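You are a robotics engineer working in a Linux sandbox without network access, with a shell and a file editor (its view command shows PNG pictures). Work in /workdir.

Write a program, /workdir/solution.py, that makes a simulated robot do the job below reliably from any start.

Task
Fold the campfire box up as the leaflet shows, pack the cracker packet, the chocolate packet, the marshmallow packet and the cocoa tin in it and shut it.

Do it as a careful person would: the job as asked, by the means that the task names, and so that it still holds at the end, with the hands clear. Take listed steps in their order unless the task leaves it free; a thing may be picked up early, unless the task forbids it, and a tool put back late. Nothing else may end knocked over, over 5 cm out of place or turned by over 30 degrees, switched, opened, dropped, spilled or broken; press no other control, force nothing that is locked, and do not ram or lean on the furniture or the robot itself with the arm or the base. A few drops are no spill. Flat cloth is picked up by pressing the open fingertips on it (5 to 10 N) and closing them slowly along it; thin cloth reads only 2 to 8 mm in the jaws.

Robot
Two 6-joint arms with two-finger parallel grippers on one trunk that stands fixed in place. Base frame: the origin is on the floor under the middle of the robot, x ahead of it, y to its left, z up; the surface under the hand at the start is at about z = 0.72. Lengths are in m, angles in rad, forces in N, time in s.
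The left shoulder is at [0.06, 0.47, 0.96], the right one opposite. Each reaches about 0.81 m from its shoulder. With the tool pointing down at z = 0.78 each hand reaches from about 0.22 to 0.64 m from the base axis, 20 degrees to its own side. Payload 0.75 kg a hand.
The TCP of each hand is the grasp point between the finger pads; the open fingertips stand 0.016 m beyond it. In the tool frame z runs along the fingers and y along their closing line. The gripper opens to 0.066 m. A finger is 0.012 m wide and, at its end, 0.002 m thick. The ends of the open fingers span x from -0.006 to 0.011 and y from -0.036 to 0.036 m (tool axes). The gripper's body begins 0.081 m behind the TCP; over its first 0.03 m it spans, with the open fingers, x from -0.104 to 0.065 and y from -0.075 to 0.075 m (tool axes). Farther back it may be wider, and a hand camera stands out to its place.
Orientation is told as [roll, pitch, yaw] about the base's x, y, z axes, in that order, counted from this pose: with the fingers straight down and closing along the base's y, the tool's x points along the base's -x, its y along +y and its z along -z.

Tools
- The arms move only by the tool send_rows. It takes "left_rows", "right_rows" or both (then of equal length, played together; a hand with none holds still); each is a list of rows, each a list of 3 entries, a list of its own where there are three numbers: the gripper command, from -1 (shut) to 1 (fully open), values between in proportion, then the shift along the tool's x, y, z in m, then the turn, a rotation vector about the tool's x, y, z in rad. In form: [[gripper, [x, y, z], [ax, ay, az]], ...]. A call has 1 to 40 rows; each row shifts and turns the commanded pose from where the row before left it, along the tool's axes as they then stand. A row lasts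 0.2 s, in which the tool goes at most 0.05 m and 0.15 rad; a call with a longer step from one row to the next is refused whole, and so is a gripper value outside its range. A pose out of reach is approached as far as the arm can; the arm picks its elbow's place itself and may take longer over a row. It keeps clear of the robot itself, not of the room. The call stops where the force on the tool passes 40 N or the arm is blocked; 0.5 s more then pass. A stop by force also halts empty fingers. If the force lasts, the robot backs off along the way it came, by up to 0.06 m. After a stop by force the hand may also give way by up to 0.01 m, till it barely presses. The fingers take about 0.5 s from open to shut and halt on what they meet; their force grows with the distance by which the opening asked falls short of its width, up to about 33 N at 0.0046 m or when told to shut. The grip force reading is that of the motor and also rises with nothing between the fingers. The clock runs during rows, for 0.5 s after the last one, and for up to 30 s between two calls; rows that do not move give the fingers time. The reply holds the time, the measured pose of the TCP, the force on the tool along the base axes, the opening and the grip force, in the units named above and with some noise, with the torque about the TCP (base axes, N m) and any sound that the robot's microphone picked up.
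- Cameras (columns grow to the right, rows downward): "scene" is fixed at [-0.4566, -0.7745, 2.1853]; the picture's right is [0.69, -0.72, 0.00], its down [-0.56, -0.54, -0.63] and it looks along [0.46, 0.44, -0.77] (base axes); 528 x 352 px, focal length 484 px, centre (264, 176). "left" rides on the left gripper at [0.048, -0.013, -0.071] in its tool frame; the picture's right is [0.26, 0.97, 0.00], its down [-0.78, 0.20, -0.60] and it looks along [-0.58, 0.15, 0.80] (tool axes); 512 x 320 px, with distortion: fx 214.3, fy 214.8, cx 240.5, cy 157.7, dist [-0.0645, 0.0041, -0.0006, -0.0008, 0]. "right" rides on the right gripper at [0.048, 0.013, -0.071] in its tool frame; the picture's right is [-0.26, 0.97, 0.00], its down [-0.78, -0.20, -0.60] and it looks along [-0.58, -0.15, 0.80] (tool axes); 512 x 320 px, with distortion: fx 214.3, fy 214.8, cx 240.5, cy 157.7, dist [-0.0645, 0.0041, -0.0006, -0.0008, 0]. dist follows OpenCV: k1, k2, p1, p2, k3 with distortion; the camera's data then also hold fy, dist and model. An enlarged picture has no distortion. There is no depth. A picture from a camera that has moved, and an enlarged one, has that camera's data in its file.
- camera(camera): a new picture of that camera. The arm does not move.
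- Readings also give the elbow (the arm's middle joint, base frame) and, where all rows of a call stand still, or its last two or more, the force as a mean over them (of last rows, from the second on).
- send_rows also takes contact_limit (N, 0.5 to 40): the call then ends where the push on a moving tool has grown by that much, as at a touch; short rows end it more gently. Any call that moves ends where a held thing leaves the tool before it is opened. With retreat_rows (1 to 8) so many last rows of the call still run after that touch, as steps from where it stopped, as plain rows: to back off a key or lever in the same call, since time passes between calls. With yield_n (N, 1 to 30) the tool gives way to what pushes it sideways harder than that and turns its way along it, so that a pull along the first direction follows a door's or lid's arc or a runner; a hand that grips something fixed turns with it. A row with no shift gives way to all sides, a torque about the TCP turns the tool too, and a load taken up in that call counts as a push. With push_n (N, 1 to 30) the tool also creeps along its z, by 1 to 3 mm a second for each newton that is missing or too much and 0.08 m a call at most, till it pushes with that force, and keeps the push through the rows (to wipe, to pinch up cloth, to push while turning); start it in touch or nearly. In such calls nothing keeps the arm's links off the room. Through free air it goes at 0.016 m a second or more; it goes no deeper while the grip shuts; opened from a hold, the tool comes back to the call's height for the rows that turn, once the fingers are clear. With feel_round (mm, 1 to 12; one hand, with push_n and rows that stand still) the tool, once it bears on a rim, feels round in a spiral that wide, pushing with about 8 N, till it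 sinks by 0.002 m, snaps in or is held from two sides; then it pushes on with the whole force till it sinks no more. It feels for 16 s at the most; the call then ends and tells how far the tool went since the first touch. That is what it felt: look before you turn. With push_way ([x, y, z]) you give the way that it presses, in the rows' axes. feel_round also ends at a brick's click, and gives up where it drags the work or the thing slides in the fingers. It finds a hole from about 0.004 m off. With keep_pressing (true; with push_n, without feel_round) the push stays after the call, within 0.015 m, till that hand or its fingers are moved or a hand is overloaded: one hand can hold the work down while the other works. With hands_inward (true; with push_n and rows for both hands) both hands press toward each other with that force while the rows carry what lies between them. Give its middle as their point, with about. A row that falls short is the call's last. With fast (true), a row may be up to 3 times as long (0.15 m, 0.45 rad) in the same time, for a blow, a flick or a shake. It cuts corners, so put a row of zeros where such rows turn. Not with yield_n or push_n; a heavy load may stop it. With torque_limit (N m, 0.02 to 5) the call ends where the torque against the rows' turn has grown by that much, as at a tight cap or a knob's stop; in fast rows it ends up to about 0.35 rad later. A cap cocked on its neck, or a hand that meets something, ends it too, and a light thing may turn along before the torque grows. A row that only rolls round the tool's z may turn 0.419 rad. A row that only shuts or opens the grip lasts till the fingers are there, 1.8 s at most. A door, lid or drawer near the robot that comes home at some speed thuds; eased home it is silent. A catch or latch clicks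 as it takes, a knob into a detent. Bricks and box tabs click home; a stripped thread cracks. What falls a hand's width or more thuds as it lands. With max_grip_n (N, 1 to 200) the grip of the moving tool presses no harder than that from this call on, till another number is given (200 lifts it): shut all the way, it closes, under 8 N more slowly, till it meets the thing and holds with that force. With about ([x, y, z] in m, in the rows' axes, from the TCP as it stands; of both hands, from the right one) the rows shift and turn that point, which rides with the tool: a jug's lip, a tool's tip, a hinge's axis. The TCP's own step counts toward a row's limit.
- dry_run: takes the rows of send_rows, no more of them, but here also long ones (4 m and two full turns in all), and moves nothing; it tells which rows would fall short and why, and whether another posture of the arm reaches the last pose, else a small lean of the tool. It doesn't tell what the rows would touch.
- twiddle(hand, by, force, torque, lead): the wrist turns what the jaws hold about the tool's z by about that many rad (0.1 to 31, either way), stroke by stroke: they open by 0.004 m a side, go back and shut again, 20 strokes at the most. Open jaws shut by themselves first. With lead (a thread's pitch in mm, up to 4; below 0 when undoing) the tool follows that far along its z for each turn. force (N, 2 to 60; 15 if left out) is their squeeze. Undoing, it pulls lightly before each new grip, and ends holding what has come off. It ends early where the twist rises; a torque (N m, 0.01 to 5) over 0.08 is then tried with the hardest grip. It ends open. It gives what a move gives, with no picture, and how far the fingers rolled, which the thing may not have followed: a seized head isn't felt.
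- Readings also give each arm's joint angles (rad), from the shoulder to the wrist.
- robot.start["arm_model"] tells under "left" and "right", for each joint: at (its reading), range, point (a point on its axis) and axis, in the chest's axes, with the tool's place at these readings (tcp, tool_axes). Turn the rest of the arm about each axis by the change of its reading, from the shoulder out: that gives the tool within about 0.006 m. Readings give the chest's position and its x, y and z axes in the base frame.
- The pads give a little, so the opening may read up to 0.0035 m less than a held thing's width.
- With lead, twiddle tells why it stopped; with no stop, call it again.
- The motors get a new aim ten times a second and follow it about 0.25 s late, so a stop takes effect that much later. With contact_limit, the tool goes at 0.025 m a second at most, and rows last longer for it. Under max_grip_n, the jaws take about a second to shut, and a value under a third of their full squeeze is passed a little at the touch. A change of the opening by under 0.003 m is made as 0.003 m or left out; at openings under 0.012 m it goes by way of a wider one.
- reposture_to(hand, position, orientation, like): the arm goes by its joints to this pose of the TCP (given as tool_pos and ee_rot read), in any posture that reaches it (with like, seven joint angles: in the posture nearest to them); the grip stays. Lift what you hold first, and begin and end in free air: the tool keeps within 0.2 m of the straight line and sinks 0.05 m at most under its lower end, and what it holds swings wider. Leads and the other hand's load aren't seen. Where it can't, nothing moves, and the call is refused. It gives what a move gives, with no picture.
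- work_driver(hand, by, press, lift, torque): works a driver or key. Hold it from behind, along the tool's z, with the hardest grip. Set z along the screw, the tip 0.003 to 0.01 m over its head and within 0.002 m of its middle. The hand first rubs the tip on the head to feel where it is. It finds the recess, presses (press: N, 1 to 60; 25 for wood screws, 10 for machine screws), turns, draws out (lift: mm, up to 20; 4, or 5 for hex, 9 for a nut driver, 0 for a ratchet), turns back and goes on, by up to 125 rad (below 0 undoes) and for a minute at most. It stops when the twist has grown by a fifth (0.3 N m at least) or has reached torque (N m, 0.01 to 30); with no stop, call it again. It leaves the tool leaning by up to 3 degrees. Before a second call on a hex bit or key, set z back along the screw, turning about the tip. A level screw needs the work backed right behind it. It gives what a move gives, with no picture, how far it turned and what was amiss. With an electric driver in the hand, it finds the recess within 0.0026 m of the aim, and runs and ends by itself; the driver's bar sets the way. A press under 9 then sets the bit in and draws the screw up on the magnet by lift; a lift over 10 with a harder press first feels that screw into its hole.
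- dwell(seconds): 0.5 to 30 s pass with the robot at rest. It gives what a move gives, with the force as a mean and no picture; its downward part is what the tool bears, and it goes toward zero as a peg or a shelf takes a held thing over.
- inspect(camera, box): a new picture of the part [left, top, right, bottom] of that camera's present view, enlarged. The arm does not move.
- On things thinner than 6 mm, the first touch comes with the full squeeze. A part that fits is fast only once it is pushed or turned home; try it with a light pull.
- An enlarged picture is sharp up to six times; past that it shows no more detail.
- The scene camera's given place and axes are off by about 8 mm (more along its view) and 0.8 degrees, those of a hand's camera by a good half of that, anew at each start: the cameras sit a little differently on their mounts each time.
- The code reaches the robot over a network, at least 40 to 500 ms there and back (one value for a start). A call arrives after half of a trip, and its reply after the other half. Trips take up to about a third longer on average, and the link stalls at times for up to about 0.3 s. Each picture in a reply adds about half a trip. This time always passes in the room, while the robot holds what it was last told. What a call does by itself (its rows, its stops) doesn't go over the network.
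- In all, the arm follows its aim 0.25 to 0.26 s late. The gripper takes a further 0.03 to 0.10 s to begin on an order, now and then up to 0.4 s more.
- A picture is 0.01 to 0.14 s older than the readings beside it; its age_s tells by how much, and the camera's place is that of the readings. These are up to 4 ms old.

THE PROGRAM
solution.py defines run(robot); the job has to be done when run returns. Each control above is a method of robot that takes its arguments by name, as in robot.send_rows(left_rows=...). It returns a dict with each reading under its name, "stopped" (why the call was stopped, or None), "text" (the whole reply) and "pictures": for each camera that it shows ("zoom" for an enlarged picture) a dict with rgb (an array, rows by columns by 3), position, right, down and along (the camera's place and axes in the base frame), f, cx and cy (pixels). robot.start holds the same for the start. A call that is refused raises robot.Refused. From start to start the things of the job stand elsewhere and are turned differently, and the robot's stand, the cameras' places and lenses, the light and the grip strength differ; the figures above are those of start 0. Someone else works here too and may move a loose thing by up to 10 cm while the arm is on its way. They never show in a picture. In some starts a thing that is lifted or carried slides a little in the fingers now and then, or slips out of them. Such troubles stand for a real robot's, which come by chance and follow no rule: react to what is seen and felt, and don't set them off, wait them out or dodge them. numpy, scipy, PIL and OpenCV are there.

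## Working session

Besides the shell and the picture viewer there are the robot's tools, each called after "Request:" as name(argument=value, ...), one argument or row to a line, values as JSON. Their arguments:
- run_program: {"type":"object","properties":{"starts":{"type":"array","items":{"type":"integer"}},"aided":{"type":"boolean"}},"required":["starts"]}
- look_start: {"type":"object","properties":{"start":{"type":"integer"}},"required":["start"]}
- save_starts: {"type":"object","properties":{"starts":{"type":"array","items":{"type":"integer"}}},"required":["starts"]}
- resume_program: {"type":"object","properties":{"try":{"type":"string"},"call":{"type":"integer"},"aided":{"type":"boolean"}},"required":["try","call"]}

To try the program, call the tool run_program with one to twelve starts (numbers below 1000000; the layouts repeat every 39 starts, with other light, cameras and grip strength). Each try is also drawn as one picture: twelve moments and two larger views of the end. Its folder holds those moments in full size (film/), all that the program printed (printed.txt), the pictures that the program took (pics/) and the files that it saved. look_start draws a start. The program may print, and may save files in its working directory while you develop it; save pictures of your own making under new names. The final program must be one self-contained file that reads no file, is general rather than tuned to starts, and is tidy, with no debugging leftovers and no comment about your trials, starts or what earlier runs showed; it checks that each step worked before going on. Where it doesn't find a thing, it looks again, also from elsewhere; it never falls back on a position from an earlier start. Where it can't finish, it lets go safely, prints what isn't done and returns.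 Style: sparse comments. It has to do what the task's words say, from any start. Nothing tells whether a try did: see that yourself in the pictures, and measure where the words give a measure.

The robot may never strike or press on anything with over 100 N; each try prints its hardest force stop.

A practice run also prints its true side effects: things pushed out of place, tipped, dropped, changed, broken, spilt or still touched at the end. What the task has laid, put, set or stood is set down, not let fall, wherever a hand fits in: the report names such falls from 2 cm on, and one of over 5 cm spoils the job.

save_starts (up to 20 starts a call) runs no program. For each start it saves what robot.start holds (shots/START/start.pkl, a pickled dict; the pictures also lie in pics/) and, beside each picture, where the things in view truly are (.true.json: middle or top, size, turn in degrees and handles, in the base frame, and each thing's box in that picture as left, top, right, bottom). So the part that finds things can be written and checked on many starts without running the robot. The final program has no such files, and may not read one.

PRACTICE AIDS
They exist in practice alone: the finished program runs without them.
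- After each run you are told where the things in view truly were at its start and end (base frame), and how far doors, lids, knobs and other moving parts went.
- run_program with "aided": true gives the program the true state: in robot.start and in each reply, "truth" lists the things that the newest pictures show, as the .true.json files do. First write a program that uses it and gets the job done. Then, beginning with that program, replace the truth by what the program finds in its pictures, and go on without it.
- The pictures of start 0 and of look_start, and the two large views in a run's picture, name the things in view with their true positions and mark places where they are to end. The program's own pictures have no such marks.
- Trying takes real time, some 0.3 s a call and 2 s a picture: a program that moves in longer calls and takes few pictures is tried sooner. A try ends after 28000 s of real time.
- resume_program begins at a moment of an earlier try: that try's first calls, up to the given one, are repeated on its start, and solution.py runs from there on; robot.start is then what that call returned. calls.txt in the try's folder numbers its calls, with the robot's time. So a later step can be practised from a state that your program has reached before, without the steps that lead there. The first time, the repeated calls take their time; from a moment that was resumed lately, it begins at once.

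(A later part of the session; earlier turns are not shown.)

```bash
cd /workdir; wc -l src/*.py; cat solution.py | head -30
```

```text
  113 src/a_geo.py
   92 src/b_shapes.py
  110 src/c_view.py
   93 src/d_fit.py
  167 src/e_world.py
  110 src/f_arm.py
  165 src/g_rig.py
  152 src/h_lever.py
  101 src/i_scout.py
  319 src/j_job.py
  188 src/k_pack.py
  134 src/m_job.py
    8 src/z_run.py
 1752 total
import sys,os; sys.path.insert(0,'/workdir/dev')
import H
from H import *
def run(robot):
    resumed=robot.start['clock']>1
    j=start(robot,None if resumed else None); guard(lambda:job(j,list(STEPS.values())[0*resumed:8]))
def job(j,steps):
    for step in steps:
        trouble=j.attempt(step)
        if trouble: print('NOTE GAVE UP',step.__name__,trouble); return
        checkpoint(step.__name__); print('NOTE real',time.strftime('%H:%M:%S'),'clock',round(j.reply['clock']))
```

```bash
cd /workdir; cat src/m_job.py src/z_run.py; cat dev/build.py
```

```text
class Job(Packer):
    def station(self, y):
        return np.array([0.395, y * self.lidward, 0 if self.lidward > 0 else np.pi])

    def make_room(self):
        world = self.world
        start, sides, middle = world['box'], self.station(-0.115), self.station(-0.01)
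        start[2] = sides[2] + wrap(start[2] - sides[2])
        blank = lambda places: cKDTree(np.vstack([edge_points(pose_panels(place, ()))[::3, :2] for place in places]))
        keep_off = [(blank(np.linspace(start, sides, 12)), 0.02), (blank(np.linspace(sides, middle, 6)), 0.05)]
        for _ in range(3):
            for name in ITEMS:
                self.clear_away(name, keep_off)

    def raise_sides(self):
        sides = sorted(SIDES, key=lambda side: self.world.way(side[1], 0)[0])

        def awkwardness(side):
            try:
                return abs(self.lever(side).lean) + 10 * sides.index(side)
            except Failed:
                return np.inf

        self.fold(min(sides, key=awkwardness), 50)
        for side in sides:
            self.fold(side, 83, self.station(-0.115))

    def tuck_ears(self):
        for end, kind in ((-1, 'front ear'), (1, 'back ear')):
            ears = [(kind, -1), (kind, 1)]
            for _ in range(4):
                for ear in ears:
                    if self.world.angle(ear) < 45:
                        self.shift(self.station(-0.01), 2)
                        self.tuck(ear)
                view = self.overlook(end)
                for ear in ears:
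                    if not self.vacant(view, ear, **{kind: 5}):
                        self.world.expect(ear, 0, 15)
                if all(self.world.angle(ear) > 45 for ear in ears):
                    break
            else:
                raise Failed(f'a {kind} stands out')

    def lock_front(self):
        world, creases = self.world, ('front', 'top', 'inner')
        for _ in range(4):
            if world.angle('front') < 80:
                self.shift(self.station(-0.01), 2)
                self.clicks = 0
                try:
                    self.roll_in()
                except Stopped:
                    self.let_go()
            view = self.overlook(-1)
            if self.vacant(view, 'front', front=50):
                world.suppose(creases, (90, 82, 98), 2)
                self.latch()
                if self.clicks:
                    return world.suppose(creases, (90, 90, 89), 0)
            elif not world.follow(view, 0.005, creases, [(3, 5, 8), (37, 3, 11), (52, 25, 25), (52, 50, 35), (52, 35, 60)], 7):
                world.suppose(creases, (52, 40, 50), 12)
        raise Failed('the tabs do not click home')

    def crease_lid(self):
        self.fold('flap', 48, self.station(-0.01))
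        for side in (-1, 1):
            self.fold(('wing', side), 88, self.station(-0.01))

    def fill(self):
        world, station = self.world, self.station(-0.01)
        self.shift(station)
        for name in SLOTS:
            self.pack(name, station)
        self.park_all()
        view = self.overview(world.point(0, 75), 0.3)
        if world.follow(view, 0.003):
            self.take_stock(view)
        if not all(self.packed(name, 2) for name in SLOTS):
            raise Failed('the things do not lie clear of the lid')

    def is_shut(self):
        world, flap = self.world, min(self.world.angle('flap'), 60)
        self.park_all()
        view = self.overview(world.point(0, 60), 0.3)
        states = [(89, 92, 87)] + [(*state, flap) for state in ((0, 0), (14, 0), (35, 8), (52, 25), (52, 42), (72, 52), (85, 70))]
        if not any(world.follow(view, drift, ('back', 'lid', 'flap'), states, 6, 0.88) for drift in (0.004, 0.025)):
            raise Failed('cannot make out the lid')
        return world.angle('back') + world.angle('lid') > 174

    def shut(self):
        world = self.world
        if self.is_shut():
            return
        if world.angle('back') < 20:
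            self.shift(self.station(-0.01), 2)
            self.park_all()
        others = [name for name in PANELS if name not in ('lid', 'flap')]
        holder = self.steady(np.vstack([self.obstacles(*others, back=90, lid=angle) for angle in range(30, 66, 5)]))
        if world.angle('back') < 8:
            self.raise_lid()
        self.tuck_flap(self.lay_lid(holder))
        if not self.is_shut():
            raise Failed('the lid does not stay shut')

    def let_go(self):
        """Takes both hands off the work."""
        for arm in list(self.out):
            with suppress(Failed):
                self.grip(arm, arm.opening + 10)
            with suppress(Failed):
                self.withdraw(arm)
        for arm in list(self.out) * 2:
            with suppress(Failed):
                if arm in self.out:
                    self.park(arm)

    def attempt(self, step):
        """Tries a step up to three times; gives what went wrong the last time, if anything."""
        for _ in range(3):
            try:
                return step(self)
            except (Failed, self.robot.Refused) as error:
                trouble = error
                print('NOTE trouble', step.__name__, repr(error))  # dev
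            self.let_go()
            with suppress(Failed):
                self.sighted(None, drift=0.008)
        return trouble


STEPS = {'finding the things': Job.survey, 'making room': Job.make_room, 'raising the sides': Job.raise_sides,
         'turning the ears in': Job.tuck_ears, 'locking the front wall': Job.lock_front,
         'creasing the wings and the flap': Job.crease_lid, 'packing': Job.fill, 'shutting the lid': Job.shut}
def run(robot):
    job = Job(robot)
    for done, step in enumerate(STEPS.values()):
        trouble = job.attempt(step)
        if trouble:
            print(f'Stopped: {trouble}. Not done: {", ".join(list(STEPS)[done:])}.')
            return
    print('The box is folded, packed and shut.')
"""python dev/build.py final | dev [ck step]"""
import sys,glob
if sys.argv[1]=='final':
    parts=[''.join(l for l in open(f) if not l.rstrip().endswith('# dev')).strip('\n') for f in sorted(glob.glob('/workdir/src/[a-z]_*.py'))]
    out='\n\n\n'.join(parts)+'\n'
else:
    ck=sys.argv[2] if len(sys.argv)>2 else None; first=int(sys.argv[3]) if ck else 0; last=int(sys.argv[4]) if len(sys.argv)>4 else 8
    out=f'''import sys,os; sys.path.insert(0,'/workdir/dev')
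import H
from H import *
def run(robot):
    resumed=robot.start['clock']>1
    j=start(robot,{ck!r} if resumed else None); guard(lambda:job(j,list(STEPS.values())[{first}*resumed:{last}]))
def job(j,steps):
    for step in steps:
        trouble=j.attempt(step)
        if trouble: print('NOTE GAVE UP',step.__name__,trouble); return
        checkpoint(step.__name__); print('NOTE real',time.strftime('%H:%M:%S'),'clock',round(j.reply['clock']))
'''
open('/workdir/solution.py','w').write(out)
```

```bash
cd /workdir; cat src/j_job.py
```

```text
class Folder(Scout):
    def stance(self, kind, crease, alongs, poses, arms=None, hindrance=lambda stance: 0):
        options = []
        for arm in arms or self.arms.values():
            for along in alongs:
                for lean in (0, 8, -8, 16, -16, 24, -24, 32, -32):
                    for flip in (1, -1):
                        stance = kind(self, arm, crease, along, lean, flip)
                        wrist = abs(arm.solve(*stance.pose(0, 0, 0, 0)[:2])[5])
                        cost = 0.002 * abs(lean) + 0.004 * wrist + 0.0002 * abs(along - alongs[0]) + 0.02 * (arm not in self.out)
                        options.append((cost, arm, poses(stance), stance))
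        return roomiest(options, hindrance)

    def lever(self, crease):
        width, alongs, top, _ = FOLDS[kind_of(crease)]
        card = self.obstacles(crease, *children(crease))

        def poses(lever):
            lever.plan(width, self.world.angle(crease), top)
            return lever.outline()

        return self.stance(Lever, crease, alongs, poses, None, lambda lever: crowding(lever.outline(), card))

    def fold(self, crease, enough, station=None):
        width, _, top, torque = FOLDS[kind_of(crease)]
        world, angles, drift = self.world, [self.world.angle(crease)], 0.003
        self.shift(station, 2)
        for squeeze in (14, 17, 15, 12) * 5:
            lever = self.lever(crease)
            arm = lever.arm
            self.alone(arm)
            self.travel(arm, *lever.pose(lever.heel, 30 if max(angles) < 5 else 62, 0, 66)[:3], clear=0.07)
            if not self.sighted(arm, crease, angles, drift):
                continue
            angle = world.angle(crease)
            angles, drift = [angle], 0.004
            if angle > enough:
                return
            if self.shift(station, 2):
                continue
            try:
                lever.plan(width, angle, top)
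                lever.go(lever.pose(lever.heel, 30 if angle < 5 else 55, 0, 66), step=0.02)
                likely, drift = lever.work(torque, squeeze), 0.008
            except Stopped:
                self.withdraw(arm, 66)
                likely, drift = max(angle, 0.6 * (lever.reached - 5)), 0.02
            angles = [likely, *np.arange(max(0, angle - 4), likely + 15, 12)]
            world.expect(crease, likely)
            for ear in children(crease) * (kind_of(crease) == 'side' and likely > 70):
                world.expect(ear, *((-26, 13) if likely > 85 else (0, 4)))
        raise Failed(f'cannot fold {crease}')

    def shift(self, goal, slack=1):
        """Slides the box to the goal by one of its standing sides; True if it had to."""
        world = self.world
        for attempt in range(7):
            start = world['box']
            way = np.zeros(3) if goal is None else np.r_[goal[:2] - start[:2], wrap(goal[2] - start[2])]
            if (np.abs(way) < np.multiply((0.008, 0.015, 0.04), 1 + 0.2 * attempt if attempt else slack)).all():
                return attempt > 0
            options = []
            for side in (side for side in SIDES if world.angle(side) > 40):
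                for part in (1, 0.6, 0.3):
                    with suppress(Failed):
                        poses = lambda s: pinch(s, 33)[:2] + [carried(pinch(s, 33)[-1], start, way * part * t) for t in (0.5, 1)]
                        card = self.obstacles(side, *children(side))
                        options.append((self.stance(Stance, side, FOLDS['side'][1], poses, None, lambda s: crowding(pinch(s, 33)[1:2], card)), part))
                        break
            if not options:
                return attempt > 0
            s, part = max(options, key=lambda option: option[1] - abs(option[0].lean) / 200)
            self.alone(s.arm)
            self.travel(s.arm, *pinch(s, 33)[0][:3], clear=0.07)
            if not self.sighted(s.arm, drift=0.005):
                continue
            start, way, held = world['box'], way * part + start - world['box'], pinch(s, 33)[-1]
            with suppress(Stopped):
                s.go(*pinch(s, 33), step=0.012, max_grip_n=20)
                s.go(*[carried(raised(held, 0.002), start, way * t) for t in np.linspace(0, 1, 6)], carried(held, start, way), step=0.012)
            p, R = s.arm.pose()
            world.guess('box', start + np.r_[(p - carried(held, start, way)[0])[:2], 0] + way, 0.003)
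            self.unpinch(s, 33)
            self.sighted(s.arm, drift=0.008)
        return True

    def unpinch(self, s, *how):
        with suppress(Slipped):
            s.go(pinch(s, *how)[-1])
        s.go(*pinch(s, *how)[::-1], step=0.012, max_grip_n=200)

    def attitude(self, arm, paths, hindrance):
        """The best of the paths that paths(R) lists for tool axes R."""
        out, options = unit((paths(DOWN_AXES)[0][0][0] - arm.kin.S) * [1, 1, 0]), []
        for lean, swing in [(0, 0)] + [(lean, swing) for lean in (12, 23, 33, 40) for swing in (0, 35, -35, 70, -70)]:
            for spin in range(-135, 136, 45):
                for k, path in enumerate(paths(tilted(rz(rad(swing)) @ out, lean, rz(rad(spin)) @ -out))):
                    options.append((0.001 * lean + 0.0001 * abs(spin) + 0.01 * k, arm, path[::max(1, len(path) // 3)], path))
        return roomiest(options, hindrance)

    def hold(self, arm, spots, work, press=16):
        """Pins the box to the table with shut fingertips, out of the way of the other hand's poses."""
        card = self.obstacles()
        (p, R, _), = self.attitude(arm, lambda R: [[(self.world.point(*spot) + UP * 0.004, R, -1)] for spot in spots],
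                                   lambda path: crowding(path, card) + meeting(path[0], work))
        self.travel(arm, p + UP * 0.01, R, -1, 0.085)
        self.go({arm: [(p, R, -1, -UP * press)]}, 0.005)

    def lift_off(self, arm):
        self.go({arm: [(*arm.pose(), None, FREE), (arm.pose()[0] + UP * 0.02,)]}, 0.01)

    def clamp(self, arm, side, alongs, avoid):
        """Pinches a side upright and presses it on the table."""
        card = self.obstacles(side)
        s = self.stance(Stance, side, alongs, lambda s: pinch(s, 20, 8)[:2] + pinch(s, 20)[-1:], [arm],
                        lambda s: 2 * max(0, 0.09 - clearance(pinch(s, 20)[-1], avoid)) + crowding(pinch(s, 20, 8)[1::4], card))
        self.travel(arm, *pinch(s, 20, 8)[0][:3], 0.075)
        if self.sighted(arm, side, [self.world.angle(side)], 0.005):
            s.go(*pinch(s, 20, 8), s.pose(0, 20, 0, 0, 0, push=(0, -12)), step=0.01, max_grip_n=200)
            return s

    def tuck(self, ear):
        side, end = ear[1], -1 if ear[0] == 'front ear' else 1
        arm, other = (self.lid_arm, self.front_arm)[::end]
        at = lambda a, z=48: self.world.point(side * (91.5 - 36 * cs(a)[1] + 11 * cs(a)[0]),
                                              end * (83.3 + 36 * cs(a)[0] + 11 * cs(a)[1]), z)
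        self.alone(other)
        s = self.clamp(other, ('side', side), [-end * y for y in (55, 40, 25)], np.linspace(at(165), at(165, 220), 8))
        if s is None:
            return
        held, card = (*other.pose(), -1), self.obstacles(ear, ('side', side))
        sweep = [at(a) for a in (*np.linspace(self.world.angle(ear) - 30, 170, 15), 170, 140)] + [at(130, 85)]
        path = self.attitude(arm, lambda R: [[(p + 0.016 * R[:, 2], R, -1) for p in sweep]],
                             lambda path: meeting(held, path[7::3]) + crowding(path[::3], card))
        self.travel(arm, *path[0], 0.075)
        self.go({arm: path[1:-2]}, 0.008)
        self.go({arm: path[-2:]}, 0.01)
        self.world.expect(ear, 90, 8)
        self.park(arm)
        self.unpinch(s, 20, 8)

    def roll_in(self):
        """The toe lifts the front; then the heel rolls the inner wall over the ears while the toe backs the front wall."""
        world, arm = self.world, self.front_arm
        flat, curled = world.angle('front') < 25, world.angle('top') + world.angle('inner') > 50
        if flat:
            self.fold('top', 7)

        def lift(s):
            spots = [(u, 3.5) for u in (118, 106, 97)] + [profile((84, a)) for a in (9, 20, 34, 48, 62, 76, 88)]
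            return [s.pose(u, z, -44, 66, 1) for u, z in (spots if flat else [(75, 25)] + [profile((38, a)) for a in (40, 60, 75, 84)])]

        def roll(s):
            path = [s.pose(*profile((88, a)), -43, 20) for a in (32, 48, 62, 76)]
            for total, tilt, r in ((0, -40, 33), (22, -35, 33), (45, -30, 33), (62, -25, 32), (78, -20, 32), (93, -15, 31),
                                   (107, -10, 30), (120, -5, 30)):
                top = min(0.7 * total, 88)
                u, z = profile((49.9, 91), (6.8, top), (r, total - top))
                path.append(s.pose(u, z, tilt, max(20, (np.interp(total, (90, 120), (14, 3)) - u) / cs(tilt)[0])))
            return path

        low = lambda s: [s.pose(3, 13, 0, 24, 1)]
        s = self.stance(Stance, 'front', [0], lambda s: (lift(s) + roll(s))[::3] + low(s), [arm])
        self.park(arm)
        self.hold(self.lid_arm, [(0, 30), (0, 45)], roll(s)[6::2] + lift(s)[-1:] + low(s))
        self.travel(arm, *lift(s)[0][:3], 0.06)
        self.confirm(arm)
        self.trace({arm: lift(s)}, max_grip_n=200)
        if not curled:
            s.go(*[s.pose(*profile((84, a)), -44, 66, 1) for a in (70, 50, 35)], s.pose(150, 60, -44, 66, 1),
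                 s.pose(110, 55, -43, 26), step=0.015)
        self.trace({arm: roll(s)[9 * curled:]})
        self.seat_tabs(s)
        self.lift_off(self.lid_arm)
        self.park(self.lid_arm)

    def seat_tabs(self, s):
        """Pinches the double wall shut, lifting the tabs if they drag on the base, and draws them down into their slots."""
        arm, lag = s.arm, 0
        for z, opening in ((31, 32), (25, 28), (19, 24), (14, 24), (13, 0)):
            with suppress(Slipped):
                s.go(s.pose(3, z - lag, 0, arm.opening, 1, 33 * (arm.grip + 1)))
            lag = np.clip(lag + 0.7 * (s.finger(1)[1] - z), 0, 12)
            with suppress(Slipped):
                self.grip(arm, opening)
        for pull in (0, 4, 8, 12, -6, -12, -18, -22, 0):
            if pull == 0 or (pull > 0) == (arm.opening > 10.5):
                u, z, _ = s.finger(1)
                with suppress(Slipped):
                    s.go(s.pose(u, z + np.sign(pull + 1), 0, arm.opening, 1, 0, (0, pull)))
        u, z, _ = s.finger(0)
        s.go(s.pose(u, z + 3, 0, 34, 0), s.pose(u, 85, 0, 34, 0))

    def latch(self):
        """Presses the front wall's top down, so that its tabs click into the slots."""
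        world, arm = self.world, self.front_arm
        top = lambda z: world.point(0, -81.5, z)
        R = self.attitude(arm, lambda R: [[(top(70), R, -1)]],
                          lambda path: abs(path[0][1][:, 0] @ world.way(1, 0)) + path[0][1][2, 2] + 1)[0][1]
        self.travel(arm, top(68), R, -1, 0.07)
        self.confirm(arm)
        self.trace({arm: [(top(z), R, -1) for z in (64, 60)]})
        for press in (0, 8, 16, 23):
            self.go({arm: [(top(54), R, -1, -UP * press)]}, 0.005)
        self.lift_off(arm)

    def steady(self, avoid):
        """Bears on the front wall's top from outside, clear of the lid's swing."""
        pose = lambda s, z, push=(0, 0): s.pose(-3.5, z, -38, 0, 0, push=push)
        s = self.stance(Stance, 'front', [0, 25, -25], lambda s: [pose(s, 70), pose(s, 52)], [self.front_arm],
                        lambda s: crowding([pose(s, 52)], avoid))
        self.travel(s.arm, *pose(s, 68)[:3], 0.075)
        self.confirm(s.arm)
        self.trace({s.arm: [pose(s, 63), pose(s, 58)]})
        s.go(pose(s, 52), pose(s, 52, (-2, -12)))
        return s

    def raise_lid(self):
        """Lifts the lid by its flap, so that it stays off the table."""
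        flap = self.world.angle('flap')
        grasp = lambda s, back, r, opening: s.pose(*profile((212.9, back), (r, flap), proud=0), back + flap - 90, opening, 0)
        poses = lambda s: [grasp(s, 0, 62, 34), grasp(s, 0, 27, 34), grasp(s, 25, 27, 0), grasp(s, 58, 27, 0)]
        s = self.stance(Stance, 'back', [0, 30, -30], poses, [self.lid_arm])
        self.travel(s.arm, *poses(s)[0][:3], 0.06)
        self.confirm(s.arm)
        s.go(*poses(s)[:2], step=0.01)
        self.grip(s.arm, 0, 12)
        with suppress(Slipped):
            s.go(*[grasp(s, back, 27, 0) for back in (10, 20, 30, 40, 50, 58, 45, 30)], step=0.015)
        s.go(grasp(s, 24, 30, 50), grasp(s, 24, 70, 50), step=0.015, max_grip_n=200)

    def lay_lid(self, holder):
        """The heel lays the lid over, till the toe backs the wall behind it."""
        over = lambda s, lid: s.pose(*profile((50, 90.5), (min(58, 43 / cs(lid)[1]), lid)), -44, 66)

        def sweep(s):
            path = [s.pose(*(profile((213, back), proud=0) - np.multiply(cs(69), 35)).clip(10), -44, 0) for back in (8, 16, 25, 35, 45, 57, 69)]
            path += [s.pose(*profile((50, back), (r, 6)), -44, opening) for back, r, opening in ((73, 105, 25), (79, 80, 50), (86, 58, 66))]
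            return path + [over(s, lid) for lid in (15, 25, 35, 43, 50, 56, 60)]

        s = self.stance(Stance, 'back', [0], lambda s: sweep(s)[::2] + [over(s, 80)], [self.lid_arm])
        self.travel(s.arm, *s.pose(255, 40, -44, 0)[:3], 0.15)
        self.trace({s.arm: sweep(s)})
        self.trace({holder.arm: [holder.pose(u, z, -38, 0, 0) for u, z in ((-3.5, 54), (-3.5, 59), (4, 63), (30, 70))]})
        holder.go(holder.pose(70, 85, -38, 40, 0), step=0.015)
        self.trace({s.arm: [s.pose(-45, z, -44, 66) for z in (75, 73, 73)]})
        return s

    def tuck_flap(self, s):
        """One fingertip bends the flap in and draws it down behind the front wall, while the other hand backs the box."""
        world, arm = self.world, self.front_arm
        heel = lambda lid, push=0: s.pose(-45.5, 53 + 45.5 * np.tan(rad(90 - lid)), -44, 66, push=(-push, 0))

        def tip(t, lid, flap, push=0, off=0):
            return t.pose(*profile((50, 90), (162.9, lid), (28, flap), proud=2.5 + off), 25, 0, 0,
                          push=np.multiply(cs(180 + lid + flap), push))

        for crease, angle in (('back', 89), ('lid', 66)):
            world.expect(crease, angle, 3)
        world.choose(self.look(arm), 'box', [lambda: world.blur('box', [0.005, 0.005, 0.02])], 0.6)
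        self.trace({s.arm: [heel(66)] * 2})
        rest = world.angle('flap')
        t = self.stance(Stance, 'back', [0, 20, -20], lambda t: [tip(t, 66, rest, 0, 25), tip(t, 80, 98), tip(t, 75, 0)], [arm])
        t.go(t.pose(-245, 135, 25, 0, 0), tip(t, 66, rest, 0, 22), step=0.02)
        steps = [(66 + 3.5 * f, rest + (106 - rest) * f, 4.5 * f) for f in (0, 0.3, 0.6, 0.85, 1, 1)]
        steps += [(lid, 177 - lid, 4.5) for lid in (72, 75, 77.5, 80)] + [(80, 97, 0)]
        self.trace({arm: [tip(t, *step) for step in steps], s.arm: [heel(lid - 1, push) for lid, _, push in steps]})
        t.go(tip(t, 79, 97, 0, 12), t.pose(-178, 105, 25, 0, 0), t.pose(-148, 100, 25, 0, 0), step=0.012)
        self.trace({arm: [t.pose(-148, z, 25, 0, 0) for z in (75, 61, 56, 54.5)]})
        self.withdraw(s.arm, 0, 0.04)
        self.take(self.robot.dwell(seconds=10))
        self.lift_off(arm)


def pinch(s, z, out=14):
    """Poses that come down astride a standing wall, even one that leans out, and shut on it upright."""
    return [s.pose(out * t, height, 0, (30 + 2 * out) * t, 0) for t, height in ((1, 75), (1, z), (0.7, z), (0.4, z), (0.1, z), (0, z))]


def raised(pose, by):
    return (pose[0] + UP * by, *pose[1:])


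def profile(*legs, proud=1.5):
    """Where a run of (length, fold) panels ends on the card's outer face, as u and z from its first crease."""
    end, angle = np.array([0, 1.5]), 0
    for length, fold in legs:
        angle += fold
        end = end + np.multiply(cs(angle), length)
    return end + np.multiply(cs(angle - 90), proud)


def crowding(poses, points):
    least = min(clearance(pose, points) for pose in poses)
    return 30 * max(0, 0.009 - least) + (least < 0.001)


def meeting(pose, others):
    least = min(gap(pose, other) for other in others)
    return 5 * max(0, 0.03 - least) + 60 * max(0, 0.008 - least)


def carried(pose, place, way):
    """The pose, moved along with a thing at this place that goes this way (x, y, yaw)."""
    centre, turn = np.r_[place[:2], 0], rz(way[2])
    return (centre + turn @ (pose[0] - centre) + np.r_[way[:2], 0], turn @ pose[1], *pose[2:])


def kind_of(crease):
    return crease[0] if isinstance(crease, tuple) else crease


def children(crease):
    return [name for name, panel in PANELS.items() if panel[1] == crease]


SIDES = ('side', -1), ('side', 1)
FOLDS = {'top': (54.4, (0,), 26, 0), 'side': (50.2, (0, 30, -30, 55, -55), 139, 0.47),
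         'wing': (42, (235, 260, 210), 150, 0), 'flap': (42, (0, 30, -30), 108, 0)}
```

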